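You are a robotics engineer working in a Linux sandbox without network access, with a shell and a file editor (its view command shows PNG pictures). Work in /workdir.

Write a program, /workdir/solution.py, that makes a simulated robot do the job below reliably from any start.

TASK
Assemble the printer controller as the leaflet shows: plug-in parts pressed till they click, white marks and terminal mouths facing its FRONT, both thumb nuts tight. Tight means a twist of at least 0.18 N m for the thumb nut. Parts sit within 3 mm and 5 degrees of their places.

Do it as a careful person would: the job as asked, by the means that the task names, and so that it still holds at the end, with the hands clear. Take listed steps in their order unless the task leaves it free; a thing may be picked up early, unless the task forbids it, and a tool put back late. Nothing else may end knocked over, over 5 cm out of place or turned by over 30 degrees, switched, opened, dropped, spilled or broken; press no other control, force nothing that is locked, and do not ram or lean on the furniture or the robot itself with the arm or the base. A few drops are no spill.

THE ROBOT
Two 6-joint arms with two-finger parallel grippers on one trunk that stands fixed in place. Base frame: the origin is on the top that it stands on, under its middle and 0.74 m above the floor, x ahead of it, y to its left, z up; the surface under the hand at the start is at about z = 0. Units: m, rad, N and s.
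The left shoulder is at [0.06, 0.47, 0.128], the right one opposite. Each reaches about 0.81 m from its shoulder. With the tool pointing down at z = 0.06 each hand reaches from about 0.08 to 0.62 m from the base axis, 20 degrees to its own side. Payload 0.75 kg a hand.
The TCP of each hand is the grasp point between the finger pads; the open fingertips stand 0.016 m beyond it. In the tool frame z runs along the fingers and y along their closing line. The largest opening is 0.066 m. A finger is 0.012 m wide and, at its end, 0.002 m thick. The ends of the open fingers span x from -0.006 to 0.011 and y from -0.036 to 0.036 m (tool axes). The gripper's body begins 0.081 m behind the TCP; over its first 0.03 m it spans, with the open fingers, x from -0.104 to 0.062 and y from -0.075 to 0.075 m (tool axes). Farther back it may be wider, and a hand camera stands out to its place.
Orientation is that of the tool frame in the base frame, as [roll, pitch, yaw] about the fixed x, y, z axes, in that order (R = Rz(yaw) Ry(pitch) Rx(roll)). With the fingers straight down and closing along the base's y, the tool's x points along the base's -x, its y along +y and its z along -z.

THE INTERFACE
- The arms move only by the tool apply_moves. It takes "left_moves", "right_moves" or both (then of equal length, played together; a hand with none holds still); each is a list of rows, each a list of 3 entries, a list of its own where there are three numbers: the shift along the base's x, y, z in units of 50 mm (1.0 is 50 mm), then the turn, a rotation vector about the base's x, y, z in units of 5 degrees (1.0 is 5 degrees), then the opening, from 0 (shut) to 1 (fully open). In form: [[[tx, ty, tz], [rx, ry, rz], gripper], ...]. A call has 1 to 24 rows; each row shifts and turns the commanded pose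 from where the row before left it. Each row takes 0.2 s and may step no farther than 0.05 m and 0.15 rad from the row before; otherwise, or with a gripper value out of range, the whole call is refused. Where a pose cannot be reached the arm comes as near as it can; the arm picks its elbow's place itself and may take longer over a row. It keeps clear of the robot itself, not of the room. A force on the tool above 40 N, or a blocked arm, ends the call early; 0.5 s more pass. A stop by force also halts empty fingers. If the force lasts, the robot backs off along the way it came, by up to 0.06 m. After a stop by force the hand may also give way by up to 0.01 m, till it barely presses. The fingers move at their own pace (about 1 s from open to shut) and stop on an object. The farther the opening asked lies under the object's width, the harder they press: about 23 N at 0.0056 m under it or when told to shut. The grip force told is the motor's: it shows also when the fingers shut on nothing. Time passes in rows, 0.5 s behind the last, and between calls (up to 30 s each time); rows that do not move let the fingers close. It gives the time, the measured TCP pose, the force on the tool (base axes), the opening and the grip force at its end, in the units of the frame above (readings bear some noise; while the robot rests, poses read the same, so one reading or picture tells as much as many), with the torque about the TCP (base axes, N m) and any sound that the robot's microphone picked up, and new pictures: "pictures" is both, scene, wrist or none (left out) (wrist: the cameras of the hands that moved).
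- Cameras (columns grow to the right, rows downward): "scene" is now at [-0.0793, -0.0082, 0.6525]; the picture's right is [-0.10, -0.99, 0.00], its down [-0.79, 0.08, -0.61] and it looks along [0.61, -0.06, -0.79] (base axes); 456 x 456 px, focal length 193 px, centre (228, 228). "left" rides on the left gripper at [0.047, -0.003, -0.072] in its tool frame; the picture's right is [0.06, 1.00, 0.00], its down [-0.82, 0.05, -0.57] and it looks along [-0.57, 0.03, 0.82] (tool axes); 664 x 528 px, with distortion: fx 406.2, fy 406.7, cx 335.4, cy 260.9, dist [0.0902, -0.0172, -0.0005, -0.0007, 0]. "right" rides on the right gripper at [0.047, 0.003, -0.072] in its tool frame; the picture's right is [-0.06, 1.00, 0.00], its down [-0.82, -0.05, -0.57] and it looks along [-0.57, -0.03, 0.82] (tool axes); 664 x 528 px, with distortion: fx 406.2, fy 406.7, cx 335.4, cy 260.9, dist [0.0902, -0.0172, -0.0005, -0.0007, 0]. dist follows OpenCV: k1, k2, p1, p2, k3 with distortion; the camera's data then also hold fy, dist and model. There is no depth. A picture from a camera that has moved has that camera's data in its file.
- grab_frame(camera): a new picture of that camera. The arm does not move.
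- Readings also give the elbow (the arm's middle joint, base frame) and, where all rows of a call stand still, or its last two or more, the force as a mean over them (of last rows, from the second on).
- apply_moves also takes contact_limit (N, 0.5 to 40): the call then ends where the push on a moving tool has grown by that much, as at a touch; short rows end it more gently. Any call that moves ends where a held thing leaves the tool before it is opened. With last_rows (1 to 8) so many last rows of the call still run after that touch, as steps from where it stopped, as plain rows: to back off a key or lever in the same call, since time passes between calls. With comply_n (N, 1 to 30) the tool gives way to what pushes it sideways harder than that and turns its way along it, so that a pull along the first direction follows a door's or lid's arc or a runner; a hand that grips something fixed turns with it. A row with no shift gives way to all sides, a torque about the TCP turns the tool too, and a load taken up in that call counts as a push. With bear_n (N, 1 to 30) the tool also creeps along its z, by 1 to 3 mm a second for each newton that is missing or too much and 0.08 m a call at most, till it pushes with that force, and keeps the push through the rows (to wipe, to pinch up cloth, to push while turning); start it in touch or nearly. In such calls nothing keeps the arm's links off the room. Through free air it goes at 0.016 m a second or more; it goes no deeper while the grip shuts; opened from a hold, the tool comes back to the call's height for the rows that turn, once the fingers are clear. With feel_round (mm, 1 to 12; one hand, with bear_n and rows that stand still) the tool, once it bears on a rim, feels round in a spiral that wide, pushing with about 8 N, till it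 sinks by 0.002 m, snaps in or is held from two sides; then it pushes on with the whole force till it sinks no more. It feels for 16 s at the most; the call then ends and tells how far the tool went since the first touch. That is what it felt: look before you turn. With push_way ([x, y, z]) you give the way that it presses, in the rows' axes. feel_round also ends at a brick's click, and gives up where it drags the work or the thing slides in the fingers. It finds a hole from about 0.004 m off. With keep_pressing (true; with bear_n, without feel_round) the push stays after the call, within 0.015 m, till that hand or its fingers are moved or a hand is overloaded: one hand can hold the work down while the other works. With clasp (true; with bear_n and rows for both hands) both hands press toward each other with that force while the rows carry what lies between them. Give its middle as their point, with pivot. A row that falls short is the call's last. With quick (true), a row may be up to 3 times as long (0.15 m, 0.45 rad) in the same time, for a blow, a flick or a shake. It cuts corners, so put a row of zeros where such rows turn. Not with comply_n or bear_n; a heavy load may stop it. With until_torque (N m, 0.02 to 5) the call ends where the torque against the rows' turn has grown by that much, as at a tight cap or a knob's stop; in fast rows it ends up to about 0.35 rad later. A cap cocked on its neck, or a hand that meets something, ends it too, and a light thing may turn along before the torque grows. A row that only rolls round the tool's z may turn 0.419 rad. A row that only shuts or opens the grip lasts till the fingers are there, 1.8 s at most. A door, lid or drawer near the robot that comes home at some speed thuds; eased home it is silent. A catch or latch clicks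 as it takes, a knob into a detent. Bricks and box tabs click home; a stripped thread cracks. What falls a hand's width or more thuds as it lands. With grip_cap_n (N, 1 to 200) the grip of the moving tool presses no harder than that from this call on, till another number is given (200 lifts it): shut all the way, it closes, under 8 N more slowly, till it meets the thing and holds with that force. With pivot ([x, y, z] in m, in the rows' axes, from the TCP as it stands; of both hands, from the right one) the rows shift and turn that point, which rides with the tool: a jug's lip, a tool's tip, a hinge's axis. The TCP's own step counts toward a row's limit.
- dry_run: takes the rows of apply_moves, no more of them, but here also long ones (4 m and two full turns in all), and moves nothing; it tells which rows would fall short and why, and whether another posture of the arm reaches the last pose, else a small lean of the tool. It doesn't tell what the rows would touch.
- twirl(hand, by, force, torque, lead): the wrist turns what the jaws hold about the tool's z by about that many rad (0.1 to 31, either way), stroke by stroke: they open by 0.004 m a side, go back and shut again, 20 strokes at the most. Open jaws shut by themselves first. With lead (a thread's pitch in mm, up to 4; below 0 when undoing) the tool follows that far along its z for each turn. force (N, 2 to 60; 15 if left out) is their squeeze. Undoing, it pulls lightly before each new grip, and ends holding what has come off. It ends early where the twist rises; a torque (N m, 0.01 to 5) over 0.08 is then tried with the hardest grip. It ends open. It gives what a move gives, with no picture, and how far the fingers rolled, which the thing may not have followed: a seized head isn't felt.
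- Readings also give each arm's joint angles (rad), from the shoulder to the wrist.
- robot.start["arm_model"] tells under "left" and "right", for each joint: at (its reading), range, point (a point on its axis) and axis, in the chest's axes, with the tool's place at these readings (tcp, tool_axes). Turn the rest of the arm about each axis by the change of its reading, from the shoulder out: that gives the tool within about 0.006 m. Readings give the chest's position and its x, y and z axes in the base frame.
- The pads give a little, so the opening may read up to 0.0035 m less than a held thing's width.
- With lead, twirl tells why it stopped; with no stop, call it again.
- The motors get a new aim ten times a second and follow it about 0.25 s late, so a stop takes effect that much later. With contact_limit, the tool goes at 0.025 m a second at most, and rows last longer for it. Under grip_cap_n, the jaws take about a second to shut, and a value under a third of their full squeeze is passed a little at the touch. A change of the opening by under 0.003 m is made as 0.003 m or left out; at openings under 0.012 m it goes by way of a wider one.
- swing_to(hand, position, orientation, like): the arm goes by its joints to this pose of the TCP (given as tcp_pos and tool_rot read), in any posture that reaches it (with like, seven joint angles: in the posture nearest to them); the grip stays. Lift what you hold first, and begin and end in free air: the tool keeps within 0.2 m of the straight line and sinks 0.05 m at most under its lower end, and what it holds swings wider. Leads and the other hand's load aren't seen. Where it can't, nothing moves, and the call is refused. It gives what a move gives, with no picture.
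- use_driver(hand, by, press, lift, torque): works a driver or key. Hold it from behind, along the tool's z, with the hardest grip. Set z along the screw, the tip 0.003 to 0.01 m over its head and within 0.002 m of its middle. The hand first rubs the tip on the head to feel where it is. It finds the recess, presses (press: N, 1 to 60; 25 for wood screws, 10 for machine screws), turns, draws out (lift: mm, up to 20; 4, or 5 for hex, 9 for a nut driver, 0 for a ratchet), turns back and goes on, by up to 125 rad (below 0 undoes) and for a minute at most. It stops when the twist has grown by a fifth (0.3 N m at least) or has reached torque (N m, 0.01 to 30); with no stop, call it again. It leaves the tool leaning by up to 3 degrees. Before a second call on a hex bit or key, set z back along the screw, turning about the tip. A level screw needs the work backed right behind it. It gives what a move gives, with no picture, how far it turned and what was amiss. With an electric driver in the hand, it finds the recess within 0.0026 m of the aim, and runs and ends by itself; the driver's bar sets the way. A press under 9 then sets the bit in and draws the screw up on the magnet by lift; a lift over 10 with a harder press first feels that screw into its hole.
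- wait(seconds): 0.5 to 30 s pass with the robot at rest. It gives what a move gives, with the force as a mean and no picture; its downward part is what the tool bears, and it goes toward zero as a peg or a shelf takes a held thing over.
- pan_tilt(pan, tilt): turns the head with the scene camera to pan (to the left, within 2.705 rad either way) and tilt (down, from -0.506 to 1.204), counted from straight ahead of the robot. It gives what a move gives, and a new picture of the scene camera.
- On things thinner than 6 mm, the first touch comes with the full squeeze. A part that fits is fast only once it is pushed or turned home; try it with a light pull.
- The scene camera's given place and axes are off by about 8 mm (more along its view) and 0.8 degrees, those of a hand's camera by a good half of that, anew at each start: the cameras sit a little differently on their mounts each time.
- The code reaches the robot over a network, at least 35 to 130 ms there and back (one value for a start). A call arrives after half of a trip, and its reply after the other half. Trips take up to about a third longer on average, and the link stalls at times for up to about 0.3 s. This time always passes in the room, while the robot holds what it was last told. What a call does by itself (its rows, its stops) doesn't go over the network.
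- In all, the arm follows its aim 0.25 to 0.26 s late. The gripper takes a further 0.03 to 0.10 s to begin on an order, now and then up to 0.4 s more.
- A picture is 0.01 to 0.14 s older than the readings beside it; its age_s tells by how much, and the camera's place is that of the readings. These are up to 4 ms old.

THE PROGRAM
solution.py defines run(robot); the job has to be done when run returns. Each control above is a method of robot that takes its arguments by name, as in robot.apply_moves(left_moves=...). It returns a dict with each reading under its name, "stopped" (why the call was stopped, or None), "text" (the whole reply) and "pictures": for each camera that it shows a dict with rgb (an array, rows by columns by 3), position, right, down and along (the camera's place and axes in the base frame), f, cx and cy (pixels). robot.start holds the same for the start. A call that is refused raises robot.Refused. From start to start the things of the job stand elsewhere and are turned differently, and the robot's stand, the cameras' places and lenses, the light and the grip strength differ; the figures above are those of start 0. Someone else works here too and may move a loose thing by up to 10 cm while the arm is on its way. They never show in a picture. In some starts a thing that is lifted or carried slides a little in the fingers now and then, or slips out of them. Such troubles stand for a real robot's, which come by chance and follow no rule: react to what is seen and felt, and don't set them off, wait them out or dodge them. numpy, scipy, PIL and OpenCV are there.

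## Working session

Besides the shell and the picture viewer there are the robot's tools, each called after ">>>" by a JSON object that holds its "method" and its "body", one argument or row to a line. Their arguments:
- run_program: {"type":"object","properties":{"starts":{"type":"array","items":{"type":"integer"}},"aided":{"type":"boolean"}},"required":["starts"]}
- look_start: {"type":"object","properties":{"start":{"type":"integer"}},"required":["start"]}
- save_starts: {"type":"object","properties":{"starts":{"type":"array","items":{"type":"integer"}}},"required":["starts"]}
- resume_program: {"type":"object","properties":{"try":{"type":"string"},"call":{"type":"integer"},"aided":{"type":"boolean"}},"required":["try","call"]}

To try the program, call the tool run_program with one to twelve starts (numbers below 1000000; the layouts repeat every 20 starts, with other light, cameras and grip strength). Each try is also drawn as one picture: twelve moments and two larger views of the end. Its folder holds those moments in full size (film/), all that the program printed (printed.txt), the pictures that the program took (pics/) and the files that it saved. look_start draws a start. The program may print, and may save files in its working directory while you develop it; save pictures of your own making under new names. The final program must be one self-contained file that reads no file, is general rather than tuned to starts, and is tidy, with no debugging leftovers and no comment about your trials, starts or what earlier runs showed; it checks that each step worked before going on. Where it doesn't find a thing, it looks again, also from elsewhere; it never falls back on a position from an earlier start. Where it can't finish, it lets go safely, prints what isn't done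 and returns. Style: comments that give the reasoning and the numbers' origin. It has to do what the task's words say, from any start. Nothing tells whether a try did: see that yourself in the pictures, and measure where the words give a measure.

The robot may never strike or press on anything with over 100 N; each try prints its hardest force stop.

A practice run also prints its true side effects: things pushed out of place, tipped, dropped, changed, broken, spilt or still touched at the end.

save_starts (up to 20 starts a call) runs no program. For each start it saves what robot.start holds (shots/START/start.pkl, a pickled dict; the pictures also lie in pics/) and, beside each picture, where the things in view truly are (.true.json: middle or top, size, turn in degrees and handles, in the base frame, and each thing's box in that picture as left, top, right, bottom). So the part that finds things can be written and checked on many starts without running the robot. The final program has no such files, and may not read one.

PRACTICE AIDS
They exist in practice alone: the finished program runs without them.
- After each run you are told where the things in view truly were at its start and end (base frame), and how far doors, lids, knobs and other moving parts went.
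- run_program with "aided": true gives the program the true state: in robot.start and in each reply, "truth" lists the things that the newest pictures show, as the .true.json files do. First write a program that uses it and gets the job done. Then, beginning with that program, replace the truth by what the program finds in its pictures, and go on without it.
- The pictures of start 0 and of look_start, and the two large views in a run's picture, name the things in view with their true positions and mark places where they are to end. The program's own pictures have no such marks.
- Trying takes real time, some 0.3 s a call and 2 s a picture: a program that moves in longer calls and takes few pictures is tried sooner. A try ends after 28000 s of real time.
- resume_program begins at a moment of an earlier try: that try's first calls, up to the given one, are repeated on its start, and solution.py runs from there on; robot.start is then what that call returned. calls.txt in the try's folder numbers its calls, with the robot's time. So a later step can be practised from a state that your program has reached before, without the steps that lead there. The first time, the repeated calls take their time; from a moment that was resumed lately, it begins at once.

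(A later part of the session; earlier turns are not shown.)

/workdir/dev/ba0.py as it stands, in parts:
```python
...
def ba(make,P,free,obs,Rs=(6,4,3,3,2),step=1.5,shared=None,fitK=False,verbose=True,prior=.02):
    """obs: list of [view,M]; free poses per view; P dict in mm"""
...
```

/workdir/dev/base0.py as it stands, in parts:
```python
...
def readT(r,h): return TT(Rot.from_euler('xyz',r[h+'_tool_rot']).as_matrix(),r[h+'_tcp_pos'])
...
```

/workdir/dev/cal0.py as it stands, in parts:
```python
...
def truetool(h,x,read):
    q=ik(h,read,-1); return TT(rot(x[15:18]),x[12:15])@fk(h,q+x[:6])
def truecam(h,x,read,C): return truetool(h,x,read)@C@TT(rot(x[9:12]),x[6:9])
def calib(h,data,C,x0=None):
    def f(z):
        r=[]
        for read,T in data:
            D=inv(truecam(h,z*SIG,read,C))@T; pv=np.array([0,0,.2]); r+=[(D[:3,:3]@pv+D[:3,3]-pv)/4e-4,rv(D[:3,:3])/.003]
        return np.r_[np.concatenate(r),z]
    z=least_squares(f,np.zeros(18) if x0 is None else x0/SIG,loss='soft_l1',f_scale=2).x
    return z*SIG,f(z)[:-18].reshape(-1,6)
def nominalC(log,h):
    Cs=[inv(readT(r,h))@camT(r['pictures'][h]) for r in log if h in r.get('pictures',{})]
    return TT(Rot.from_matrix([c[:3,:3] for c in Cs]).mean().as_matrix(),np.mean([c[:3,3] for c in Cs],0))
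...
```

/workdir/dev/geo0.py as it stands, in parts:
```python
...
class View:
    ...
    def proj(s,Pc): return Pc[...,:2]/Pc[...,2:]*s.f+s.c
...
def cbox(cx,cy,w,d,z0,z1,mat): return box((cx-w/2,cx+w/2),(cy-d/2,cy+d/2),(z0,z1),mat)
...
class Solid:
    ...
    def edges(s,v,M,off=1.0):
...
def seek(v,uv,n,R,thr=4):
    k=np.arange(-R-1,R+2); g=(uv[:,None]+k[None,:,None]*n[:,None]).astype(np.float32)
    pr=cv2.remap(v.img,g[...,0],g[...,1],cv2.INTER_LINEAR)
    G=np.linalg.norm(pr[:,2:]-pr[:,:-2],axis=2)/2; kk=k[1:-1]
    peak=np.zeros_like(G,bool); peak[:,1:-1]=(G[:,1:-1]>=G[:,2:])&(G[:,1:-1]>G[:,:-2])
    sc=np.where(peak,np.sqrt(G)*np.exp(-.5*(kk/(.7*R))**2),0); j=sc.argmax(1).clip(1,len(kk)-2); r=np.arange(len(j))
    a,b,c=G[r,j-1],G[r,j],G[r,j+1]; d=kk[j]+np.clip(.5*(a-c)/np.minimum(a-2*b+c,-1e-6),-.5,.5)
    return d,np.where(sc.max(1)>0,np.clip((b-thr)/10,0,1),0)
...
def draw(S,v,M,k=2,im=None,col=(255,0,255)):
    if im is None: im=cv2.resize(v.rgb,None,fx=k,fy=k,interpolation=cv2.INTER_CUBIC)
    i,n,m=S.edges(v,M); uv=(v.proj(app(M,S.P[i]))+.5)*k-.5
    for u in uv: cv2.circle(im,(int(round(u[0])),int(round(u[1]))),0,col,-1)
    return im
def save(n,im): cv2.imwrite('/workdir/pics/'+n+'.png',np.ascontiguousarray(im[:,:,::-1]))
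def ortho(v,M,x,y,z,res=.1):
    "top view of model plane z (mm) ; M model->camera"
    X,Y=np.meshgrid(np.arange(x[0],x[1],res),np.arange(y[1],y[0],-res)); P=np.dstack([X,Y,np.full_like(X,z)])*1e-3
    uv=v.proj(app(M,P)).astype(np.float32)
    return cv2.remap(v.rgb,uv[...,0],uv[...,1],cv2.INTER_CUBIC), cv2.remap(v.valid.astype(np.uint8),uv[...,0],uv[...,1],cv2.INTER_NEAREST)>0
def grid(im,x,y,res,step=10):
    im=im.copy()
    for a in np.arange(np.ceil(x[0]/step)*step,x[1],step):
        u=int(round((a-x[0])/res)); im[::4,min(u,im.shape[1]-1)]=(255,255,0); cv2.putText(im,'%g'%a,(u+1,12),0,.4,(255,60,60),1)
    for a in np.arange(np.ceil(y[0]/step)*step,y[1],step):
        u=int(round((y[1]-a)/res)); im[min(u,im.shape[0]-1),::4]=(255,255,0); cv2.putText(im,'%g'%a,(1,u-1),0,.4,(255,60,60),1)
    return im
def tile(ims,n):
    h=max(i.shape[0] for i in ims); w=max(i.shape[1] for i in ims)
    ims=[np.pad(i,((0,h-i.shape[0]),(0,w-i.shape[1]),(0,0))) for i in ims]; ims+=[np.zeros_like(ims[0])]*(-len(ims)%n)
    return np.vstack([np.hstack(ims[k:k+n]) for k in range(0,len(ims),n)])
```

View /workdir/pics/a.png

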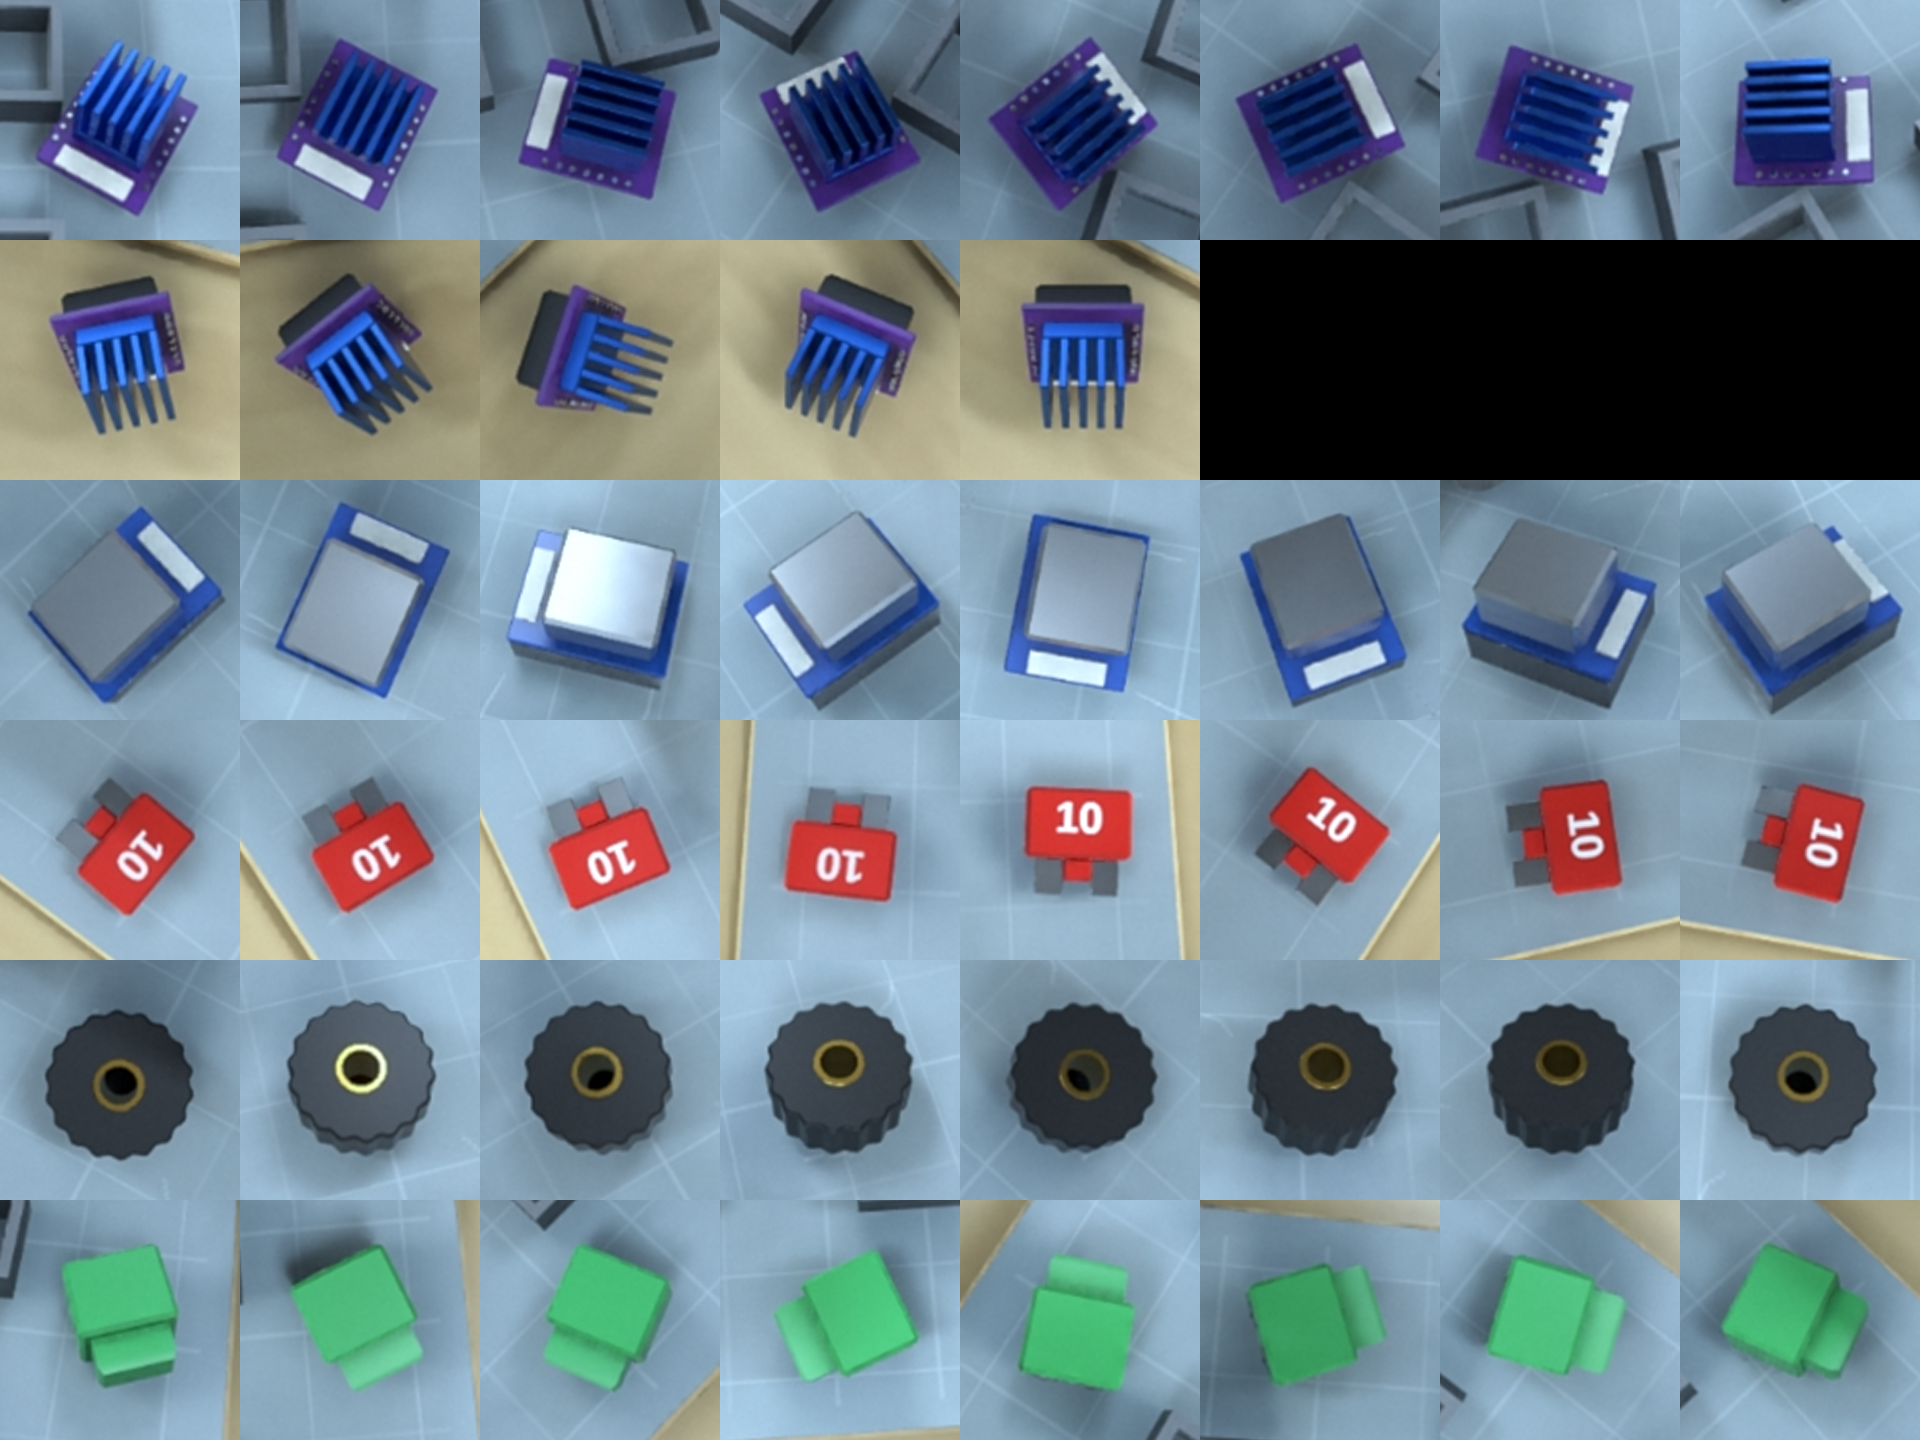

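View /workdir/pics/b.png

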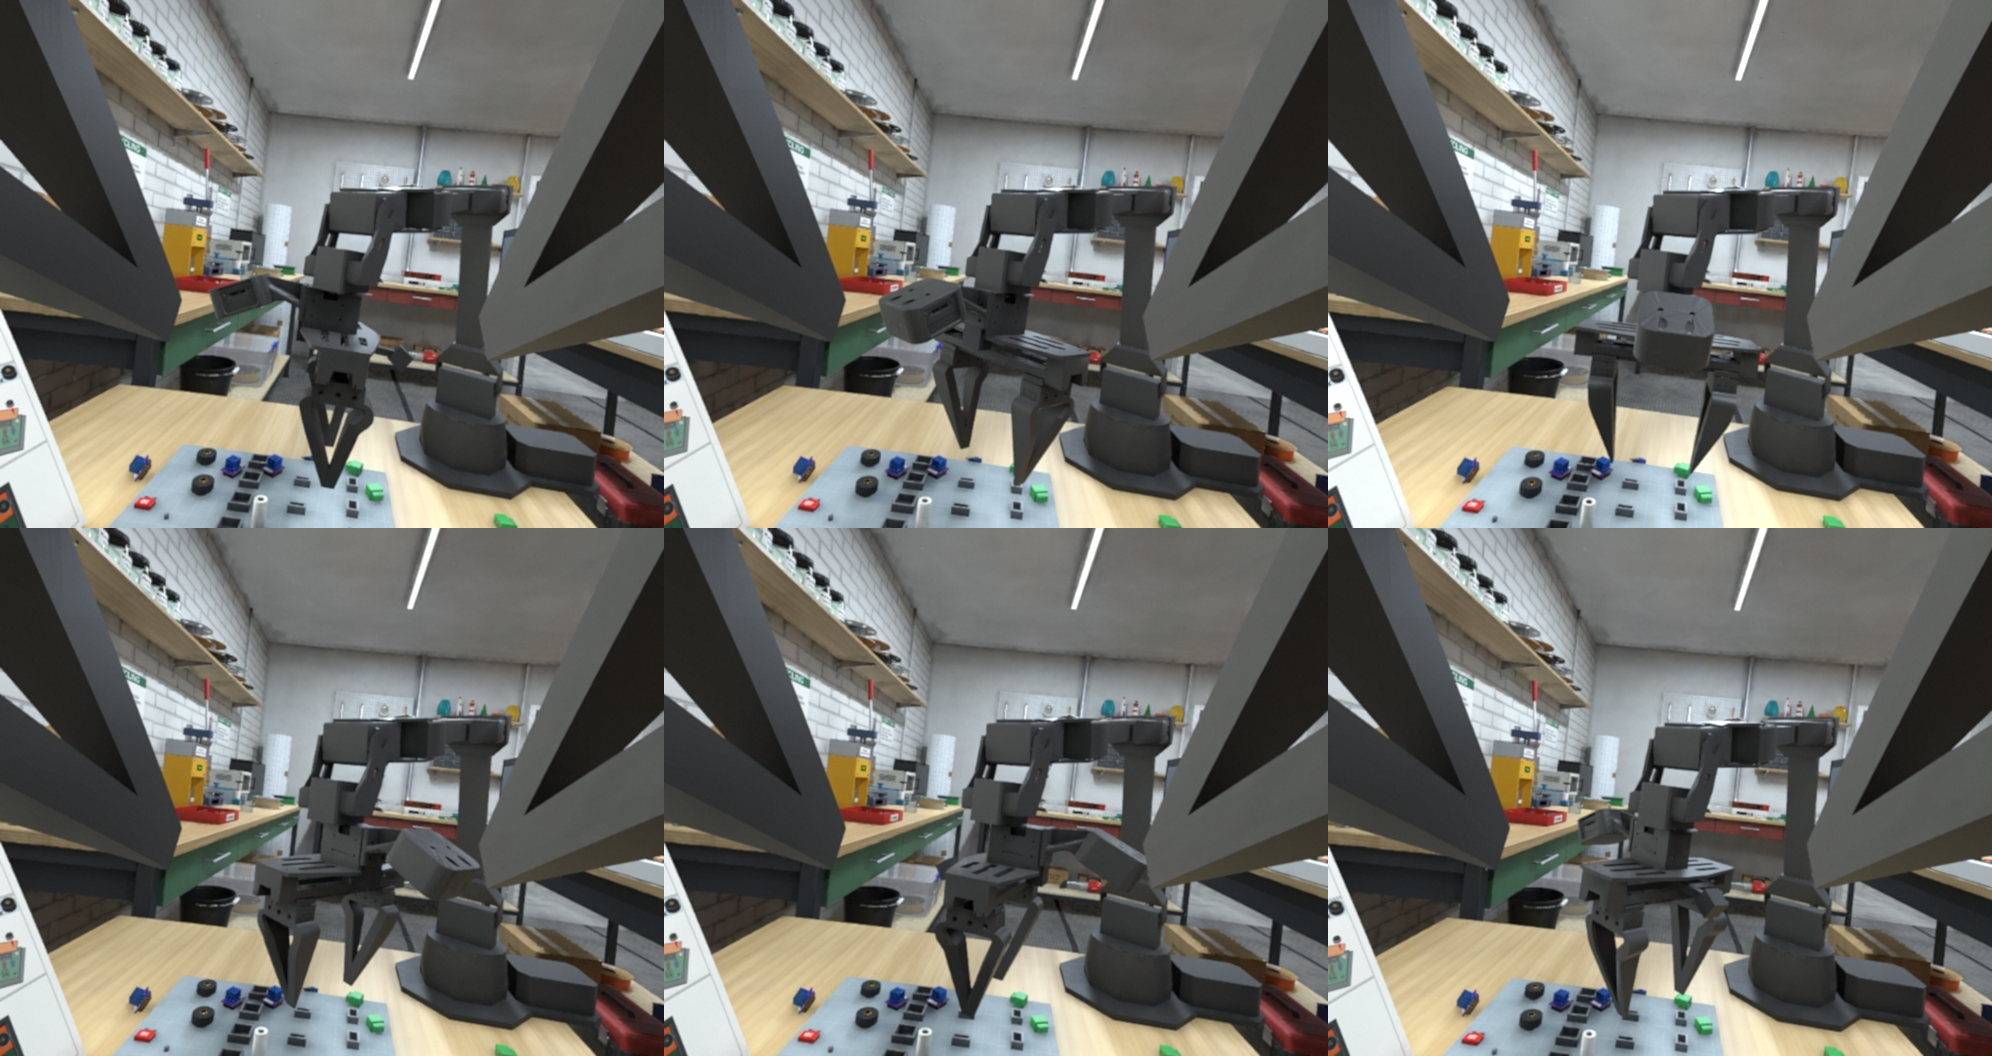

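```bash
cd /workdir/dev; cat > t8.py <<'EOF'
from cal0 import *
log=pickle.load(open('/workdir/runs/006_start1/log.pkl','rb'))
xr=pickle.load(open('xr1.pkl','rb')); Cr=nominalC(log,'right'); Cl=nominalC(log,'left')
out=pickle.load(open('err.pkl','rb'))[1]
xl,res=calib('left',[(o['read'],o['true']) for o in out],Cl); pickle.dump(xl,open('xl1.pkl','wb'))
print(np.round(xl[6:9]*1e3,1),res.std(0)); print(np.round(Cl,4),np.round(Cr,4))
rs=[r for r in log[1:] if r['tag']=='gripper']; ims=[]
for k,(A,off,X) in ((0,(np.array([[1,0,0],[0,0,-1],[0,1,0]]).T,0,(-130,80))),(0,(np.array([[1,0,0],[0,0,-1],[0,1,0]]).T,36,(-50,50))),(2,(np.array([[0,1,0],[0,0,-1],[-1,0,0]]).T,0,(-90,90)))):
    r=rs[k]; v=View(r['pictures']['left'],truecam('left',xl,readT(r,'left'),Cl)); M=inv(v.T)@truetool('right',xr,readT(r,'right'))@TT(A)
    print(np.round(inv(M)[:3,3]*1e3))
    im,_=ortho(v,M,X,(-30,240),off,.25); im=(255*(im/255.)**.6).astype(np.uint8); ims.append(grid(im,X,(-30,240),.25,20))
save('a',np.hstack(ims))
save('b',tile([(255*(View(r['pictures']['right']).rgb/255.)**.6).astype(np.uint8) for r in log[1:] if r['tag']=='fingers'][::2],3))
print([r['right_grip_width'] for r in log[1:] if r['tag']=='fingers'])
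EOF
export OMP_NUM_THREADS=1 OPENBLAS_NUM_THREADS=1; time python3 -W ignore t8.py
```

```text
[-0.6 -1.1  8.4] [0.49385608 0.62277219 0.47489966 0.56449266 0.47546104 0.50580427]
[[ 5.810e-02 -8.170e-01 -5.737e-01  4.740e-02]
 [ 9.983e-01  4.740e-02  3.370e-02 -2.700e-03]
 [-3.000e-04 -5.746e-01  8.184e-01 -7.130e-02]
 [ 0.000e+00  0.000e+00  0.000e+00  1.000e+00]] [[-6.150e-02 -8.169e-01 -5.735e-01  4.760e-02]
 [ 9.981e-01 -5.070e-02 -3.490e-02  2.800e-03]
 [-6.000e-04 -5.746e-01  8.184e-01 -7.190e-02]
 [ 0.000e+00  0.000e+00  0.000e+00  1.000e+00]]
[-18. 158. 348.]
[-18. 158. 348.]
[-13. 157. 348.]
[0.0661, 0.04, 0.02, 0.0079, 0.0]
real	0m1.511s
user	0m1.268s
sys	0m0.187s
```

View /workdir/pics/a.png

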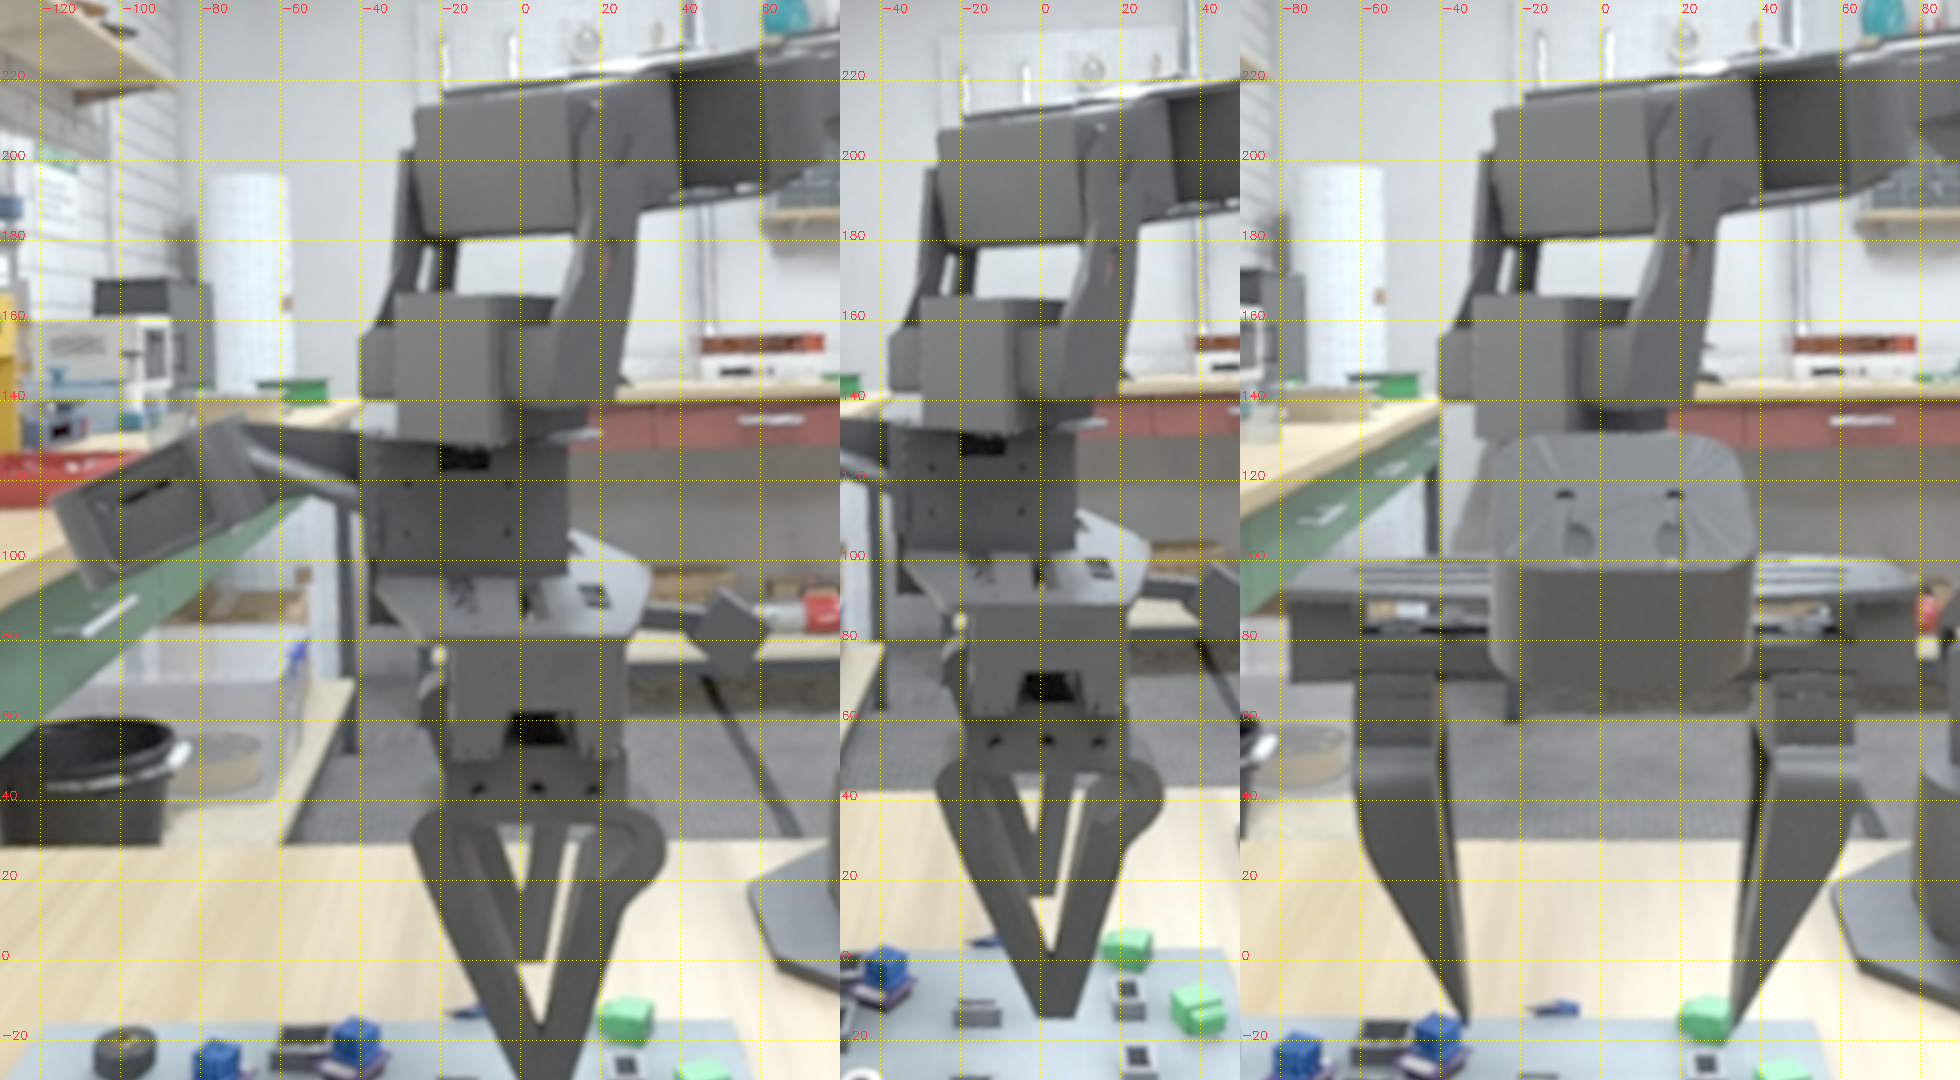

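View /workdir/pics/b.png

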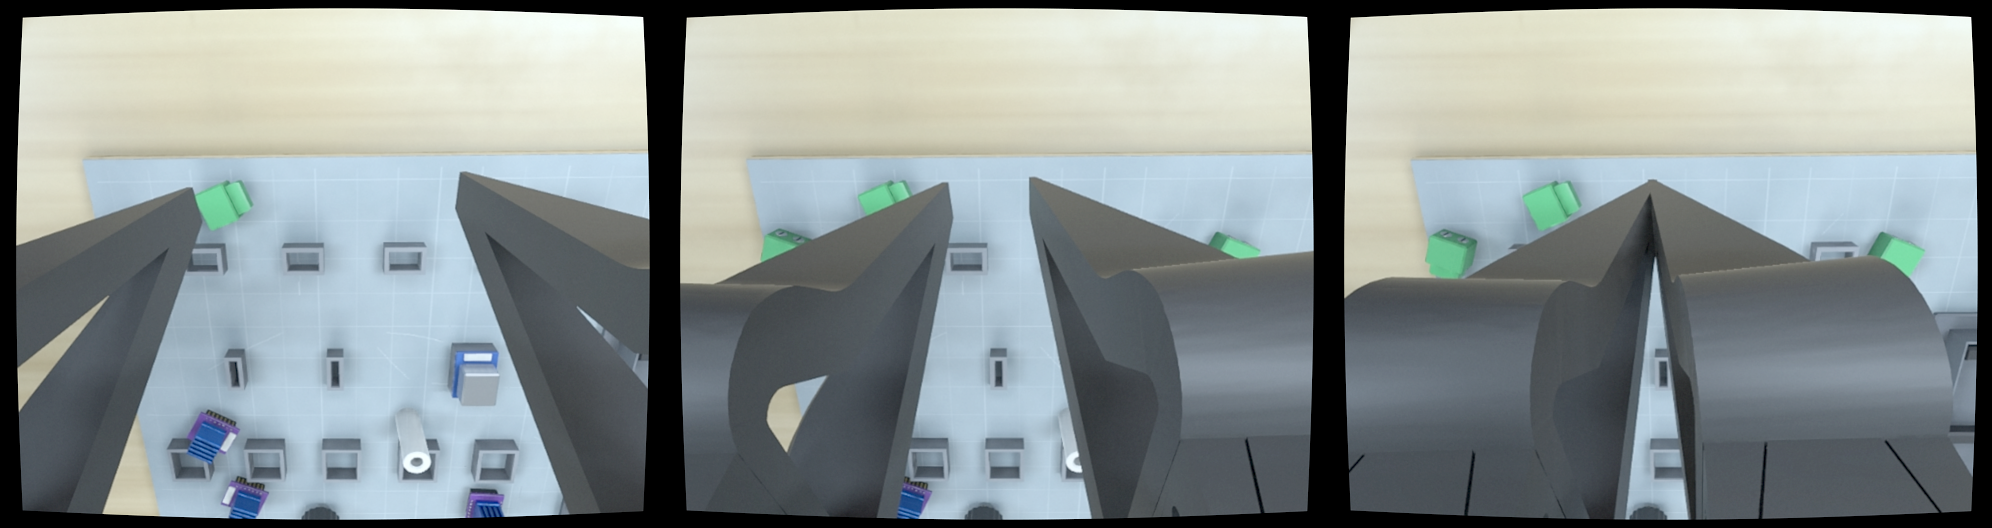

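```bash
cd /workdir/dev
cat > t9.py <<'EOF'
from cal0 import *
import sys
log=pickle.load(open('/workdir/runs/006_start1/log.pkl','rb'))
x=pickle.load(open('xr1.pkl','rb')); C=nominalC(log,'right')
YZ=np.array([[0,0,1.],[1,0,0],[0,1,0]])  # prism along x
XZ=np.array([[1,0,0.],[0,0,-1],[0,1,0]])
def driver(P):
    p=[cbox(0,0,P['pw'],P['pd'],P['z0'],P['z1'],1),cbox(0,P['by'],21,25,P['z1'],P['z2'],2),cbox(0,P['my'],P['mw'],P['md'],P['z2'],P['z2']+.05,3)]
    W=4*P['fp']+P['ft']
    return p+[cbox(0,P['hy'],W,P['hd'],P['z2'],P['z3'],4)]+[cbox((k-2)*P['fp'],P['hy'],P['ft'],P['hd'],P['z3'],P['z4'],4) for k in range(5)]
def net(P):
    return [cbox(0,0,17,23,0,6,1),cbox(0,0,22,29,6,7.6,2),cbox(0,P['my'],P['mw'],P['md'],7.6,7.65,3),cbox(0,P['hy'],P['hw'],P['hd'],7.6,P['z4'],4)]
def fuse(P):
    return [cbox(0,0,P['t'],19,P['z1'],19,1),cbox(0,0,P['ct'],P['cw'],P['cz'],P['z1'],1)]+[cbox(0,s*P['by'],P['bt'],P['bw'],P['z0'],P['z1'],2) for s in (-1,1)]
def term(P):
    return [cbox(0,0,18,P['d'],P['z1'],P['z2'],1),cbox(0,P['py'],P['pw'],P['pd'],P['z0'],P['z1'],1)]
def nut(P):
    return [cyl(0,0,P['d'],P['z0'],15,1),cyl(0,0,P['bd'],0,P['bz'],2),cyl(0,0,P['hd'],0,P['bz']+.05,3)]
def pillar(P):
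    return [cyl(0,0,P['d'],0,34,1),cyl(0,0,P['hd'],0,34.05,3)]
def views(tag): 
    vs=[View(r['pictures']['right'],truecam('right',x,readT(r,'right'),C)) for r in log[1:] if r['tag']==tag]
    return vs
def pose(c,R,hz): return TT(R,np.array(c)-R[:,2]*hz)
d=np.radians
jobs=dict(
 driver=(driver,dict(pw=18,pd=20,z0=0,z1=6,z2=7.6,by=0,my=-9.5,mw=14,md=3.5,fp=3,ft=1.2,hy=1,hd=14,z3=10,z4=21),['z1','by'],[('driver',pose([.347,-.322,.0195],Rz(d(150)),.0105)),('driver2',pose([.514,-.291,.013],Rz(d(118))@Rx(d(60)),.0105))]),
 net=(net,dict(my=-11.5,mw=14,md=3.5,hy=1.5,hw=17,hd=20,z4=18),[],[('net',pose([.305,-.175,.021],Rz(d(-90)),.009))]),
 fuse=(fuse,dict(t=6,z1=6.5,ct=4,cw=5,cz=1.5,by=5.2,bt=1,bw=5,z0=0),[],[('fuse',pose([.471,-.227,.012],Rz(d(-94+90))@Rx(d(90))@Rz(d(90)),.0095))]),
 term=(term,dict(d=13,z1=6,z2=22,py=0,pw=15,pd=9,z0=0),['z2'],[('term',pose([.211,-.3,.0155],Rz(d(21))@Rx(d(90)),.011))]),
 nut=(nut,dict(d=25,z0=3,bd=9,bz=15.2,hd=6.2),['d'],[('nut',pose([.421,-.261,.0165],np.eye(3),.0075))]),
 pillar=(pillar,dict(d=14,hd=7),[],[('pillar',pose([.341,-.208,.026],np.eye(3),.017))]))
ims=[]
for name,(mk,P,fix,sets) in jobs.items():
    obs=[];T0=[]
    for tag,T in sets:
        for v in views(tag): obs.append([v,inv(v.T)@T]); T0.append(T)
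    S=Solid(mk(P),.6)
    for o in obs: o[1]=fit(S,o[0],o[1],(6,4,3))[0]
    print(name); P=ba(mk,P,[k for k in P if k not in fix],obs,(4,3,3,2,2),step=.6)
    print('  depth err mm',np.round([(M[2,3]-(inv(v.T)@T)[2,3])*1e3 for (v,M),T in zip(obs,T0)],1))
    S=Solid(mk(P),.3)
    for v,M in [obs[k] for k in ((0,9,10) if name=='driver' else (0,2,6))]:
        u=(v.proj(app(M,[0,0,.011]))*3).astype(int); ims.append(np.pad(draw(S,v,M,3),((300,300),(300,300),(0,0)))[u[1]+150:u[1]+450,u[0]+150:u[0]+450])
save('a',tile(ims,6))
EOF
export OMP_NUM_THREADS=1 OPENBLAS_NUM_THREADS=1; time python3 -W ignore t9.py
```

```text
driver
{'pw': 16.98, 'pd': 19.01, 'z0': -0.19, 'z2': 7.51, 'my': -10.41, 'mw': 14.29, 'md': 4.07, 'fp': 3.19, 'ft': 1.36, 'hy': 1.26, 'hd': 14.64, 'z3': 10.62, 'z4': 20.14}
inl [0.82 0.85 0.85 0.77 0.83 0.89 0.87 0.8  0.84 0.85 0.9  0.85 0.91]
  depth err mm [-0.6  0.7  1.4  0.4  1.3  0.5 -0.7  1.4  0.6  0.1 -0.3 -0.7  0.4]
net
{'my': -12.47, 'mw': 14.04, 'md': 4.12, 'hy': 1.85, 'hw': 17.36, 'hd': 20.2, 'z4': 17.53}
inl [0.78 0.82 0.8  0.82 0.94 0.86 0.78 0.79]
  depth err mm [ 1.7  2.1  1.4  1.9  2.5 -0.9  3.4  2.7]
fuse
{'t': 3.18, 'z1': 6.61, 'ct': 14.96, 'cw': 5.15, 'cz': 1.06, 'by': 4.81, 'bt': 0.02, 'bw': 4.44, 'z0': -0.14}
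inl [0.81 0.85 0.82 0.83 0.89 0.85 0.86 0.82]
  depth err mm [-2.5  0.  -2.7 -1.1 -2.6  0.2 -2.5  0.2]
term
{'d': 13.01, 'z1': 7.52, 'py': -0.12, 'pw': 14.04, 'pd': 7.62, 'z0': 0.74}
inl [0.82 0.86 0.71 0.78 0.9  0.95 0.79 0.79]
  depth err mm [ 1.8 -0.1  2.  -0.9 -1.6 -2.3  3.5 -0.3]
nut
{'z0': 7.7, 'bd': 8.63, 'bz': 17.11, 'hd': 6.27}
inl [0.71 0.82 0.78 0.81 0.8  0.76 0.79 0.73]
  depth err mm [-1.2 -2.3 -2.1 -2.5 -2.1 -3.7 -3.5 -1.6]
pillar
{'d': 14.48, 'hd': 6.55}
inl [0.99 0.84 0.94 0.94 0.85 0.98 0.94 0.94]
  depth err mm [4.6 3.6 3.7 3.4 4.6 3.7 4.  3.7]
real	0m2.957s
user	0m2.648s
sys	0m0.412s
```

View /workdir/pics/a.png

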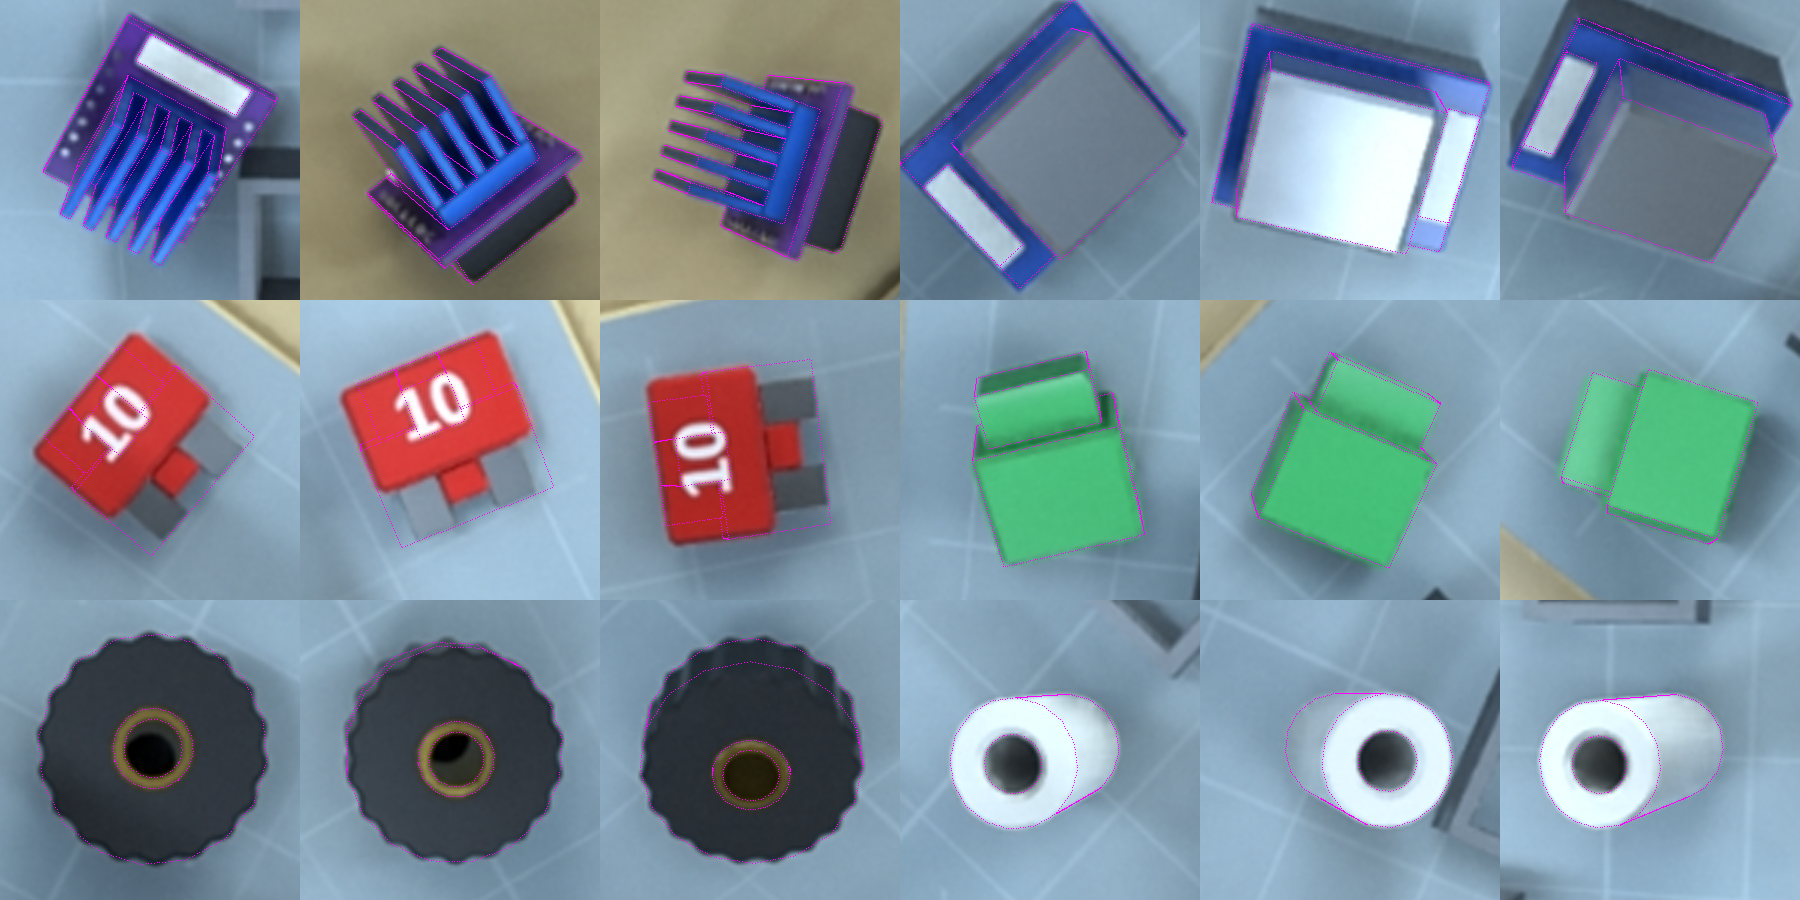

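```bash
cd /workdir/dev; cat >> cal0.py <<'EOF'
def ba2(make,P,free,sets,Rs=(5,4,3,3,2,2),step=.6,sig=(.0004,.0004,.0005),prior=.02):
    "sets: list of [T(model->world), views]; cameras calibrated, each may shift a little"
    P=dict(P); off={id(v):np.zeros(3) for _,vs in sets for v in vs}; nf=len(free); Wp=np.diag((.5/np.array(sig))**2)
    def MM(T,v): return TT(p=off[id(v)])@inv(v.T)@T
    for R in Rs:
        S=Solid(make(P),step); dS=[(Solid(make({**P,k:P[k]+.01}),step,S.counts).P-S.P)/.01 for k in free]; data={}
        for T,vs in sets:
            for v in vs:
                M=MM(T,v); i,n,m=S.edges(v,M); uv=v.proj(app(M,S.P[i])); d,w=seek(v,uv,n,R); data[id(v)]=(i,n,uv+d[:,None]*n,w/4)
        x=np.zeros(nf)
        for it in range(4):
            X=S.P+sum(a*b for a,b in zip(x,dS)); n_=nf+6*len(sets); H=np.eye(n_)*prior; g=np.zeros(n_); keep=[]; es=[]
            for k,(T,vs) in enumerate(sets):
                for v in vs:
                    M=MM(T,v); i,n,tgt,w=data[id(v)]; Pc=app(M,X[i]); e=((tgt-v.proj(Pc))*n).sum(1); J=jac(v,Pc,n,M[:3,3]); Jp=np.zeros((len(i),n_))
                    Jp[:,:nf]=np.array([(J[:,:3]*(d[i]@M[:3,:3].T)).sum(1) for d in dS]).T
                    Jp[:,nf+6*k:nf+6*k+6]=np.c_[J[:,:3]@M[:3,:3]*1e-3,J[:,3:]@M[:3,:3]*.02]; J=J[:,:3]
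                    W=w/(1+(e/(R/(2+it)))**2)**2
                    A=np.linalg.inv(J.T@(J*W[:,None])+Wp); Bm=J.T@(Jp*W[:,None]); b=J.T@(W*e)-Wp@off[id(v)]
                    H+=Jp.T@(Jp*W[:,None])-Bm.T@A@Bm; g+=Jp.T@(W*e)-Bm.T@A@b; keep.append((v,A,Bm,b)); es.append(e[w>0])
            dx=np.linalg.solve(H,g); x=x+dx[:nf]
            for v,A,Bm,b in keep: off[id(v)]=off[id(v)]+A@(b-Bm@dx)
            for k,st in enumerate(sets): y=dx[nf+6*k:nf+6*k+6]; st[0]=st[0]@TT(rot(y[3:]*.02),y[:3]*1e-3)
        for k,a in zip(free,x): P[k]+=a
    print({k:round(float(P[k]),2) for k in free}); print('  inl',np.round([np.mean(np.abs(e)<.7) for e in es],2))
    for T,_ in sets: print('  pose',np.round(T[:3,3]*1e3,1),np.round(Rot.from_matrix(T[:3,:3]).as_euler('xyz',degrees=True),1))
    return P,[(v,MM(T,v)) for T,vs in sets for v in vs]
EOF
python3 - <<'EOF'
s=open('t9.py').read()
a=s.index('jobs=dict(')
s=s[:a]+'''jobs=dict(
 driver=(driver,dict(pw=17,pd=19,z0=0,z1=6,z2=7.6,by=0,my=-10.4,mw=14,md=4,fp=3.2,ft=1.3,hy=1.3,hd=14.6,z3=10.6,z4=20.2),['z1','by'],[('driver',pose([.347,-.322,.0195],Rz(d(150)),.0105)),('driver2',pose([.514,-.291,.013],Rz(d(118))@Rx(d(60)),.0105))]),
 net=(net,dict(my=-12.5,mw=14,md=4,hy=1.8,hw=17,hd=20,z4=17.6),[],[('net',pose([.305,-.175,.021],Rz(d(-90)),.009))]),
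 fuse=(fuse,dict(t=6,z1=6.5,ct=4,cw=5,cz=1.5,by=5.2,bt=1,bw=5,z0=0),['ct','bt'],[('fuse',pose([.471,-.227,.012],Rz(d(-94-90))@Rx(d(90))@Rz(d(90)),.0095))]),
 term=(term,dict(d=13,z1=7,z2=22,py=0,pw=14,pd=8,z0=0),['z2'],[('term',pose([.211,-.3,.0155],Rz(d(21))@Rx(d(90)),.011))]),
 nut=(nut,dict(d=25,z0=3,bd=9,bz=15.2,hd=6.2),[],[('nut',pose([.421,-.261,.0165],np.eye(3),.0075))]),
 pillar=(pillar,dict(d=14,hd=7),[],[('pillar',pose([.341,-.208,.026],np.eye(3),.017))]))
ims=[]
for name,(mk,P,fix,sets) in jobs.items():
    print(name); P,obs=ba2(mk,P,[k for k in P if k not in fix],[[T,views(tag)] for tag,T in sets])
    S=Solid(mk(P),.3)
    for v,M in [obs[k] for k in ((0,2,6) if name in('fuse','nut') else ())]:
        u=(v.proj(app(M,[0,0,.011]))*3).astype(int); ims.append(np.pad(draw(S,v,M,3),((300,300),(300,300),(0,0)))[u[1]+150:u[1]+450,u[0]+150:u[0]+450])
ch=[(255*(r['pictures'][r['hand']]['rgb'][::-1,::-1]/255.)**.7).astype(np.uint8)[64:,32:632] for r in log[1:] if r['tag']=='chassis']
save('a',np.vstack([tile(ims,6),tile([ch[k] for k in (1,4,7,11,14,17)],3)]))
'''
open('t9.py','w').write(s)
EOF
export OMP_NUM_THREADS=1 OPENBLAS_NUM_THREADS=1; time python3 -W ignore t9.py
```

```text
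driver
{'pw': 16.96, 'pd': 18.57, 'z0': -0.31, 'z2': 7.49, 'my': -10.37, 'mw': 14.3, 'md': 4.07, 'fp': 3.18, 'ft': 1.35, 'hy': 1.29, 'hd': 14.68, 'z3': 10.64, 'z4': 20.07}
  inl [0.84 0.85 0.89 0.78 0.85 0.87 0.86 0.79 0.87 0.84 0.9  0.84 0.88]
  pose [ 346.9 -322.     9.1] [-6.000e-01 -1.000e-01  1.494e+02]
  pose [ 505.9 -294.6    8.3] [ 60.6  -0.  117.9]
net
{'my': -12.38, 'mw': 14.07, 'md': 4.08, 'hy': 1.85, 'hw': 17.9, 'hd': 20.22, 'z4': 16.04}
  inl [0.83 0.91 0.76 0.74 0.83 0.87 0.72 0.79]
  pose [ 305.  -174.8   11.4] [  0.2  -0.3 -90.1]
fuse
{'t': 0.54, 'z1': 6.38, 'cw': 5.08, 'cz': 2.68, 'by': 5.03, 'bw': 4.82, 'z0': 0.01}
  inl [0.89 0.86 0.83 0.88 0.89 0.86 0.93 0.9 ]
  pose [ 469.9 -236.2   12.1] [  5.2 -85.6 -99.6]
term
{'d': 12.91, 'z1': 7.8, 'py': 0.47, 'pw': 14.17, 'pd': 6.09, 'z0': 0.56}
  inl [0.73 0.91 0.82 0.75 0.92 0.77 0.85 0.73]
  pose [ 206.5 -289.7   15.7] [91.5 -0.1 21.3]
nut
{'d': 25.69, 'z0': 6.7, 'bd': 8.98, 'bz': 16.27, 'hd': 6.52}
  inl [0.69 0.74 0.73 0.71 0.76 0.78 0.8  0.7 ]
  pose [ 421.1 -261.     7.6] [-0.8 -1.1  3.4]
pillar
{'d': 14.12, 'hd': 6.42}
  inl [0.98 0.81 0.93 0.92 0.83 0.97 0.94 0.95]
  pose [ 340.6 -207.8    8.2] [-0.   0.3 -4.3]
real	0m2.646s
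user	0m2.500s
sys	0m0.296s
```

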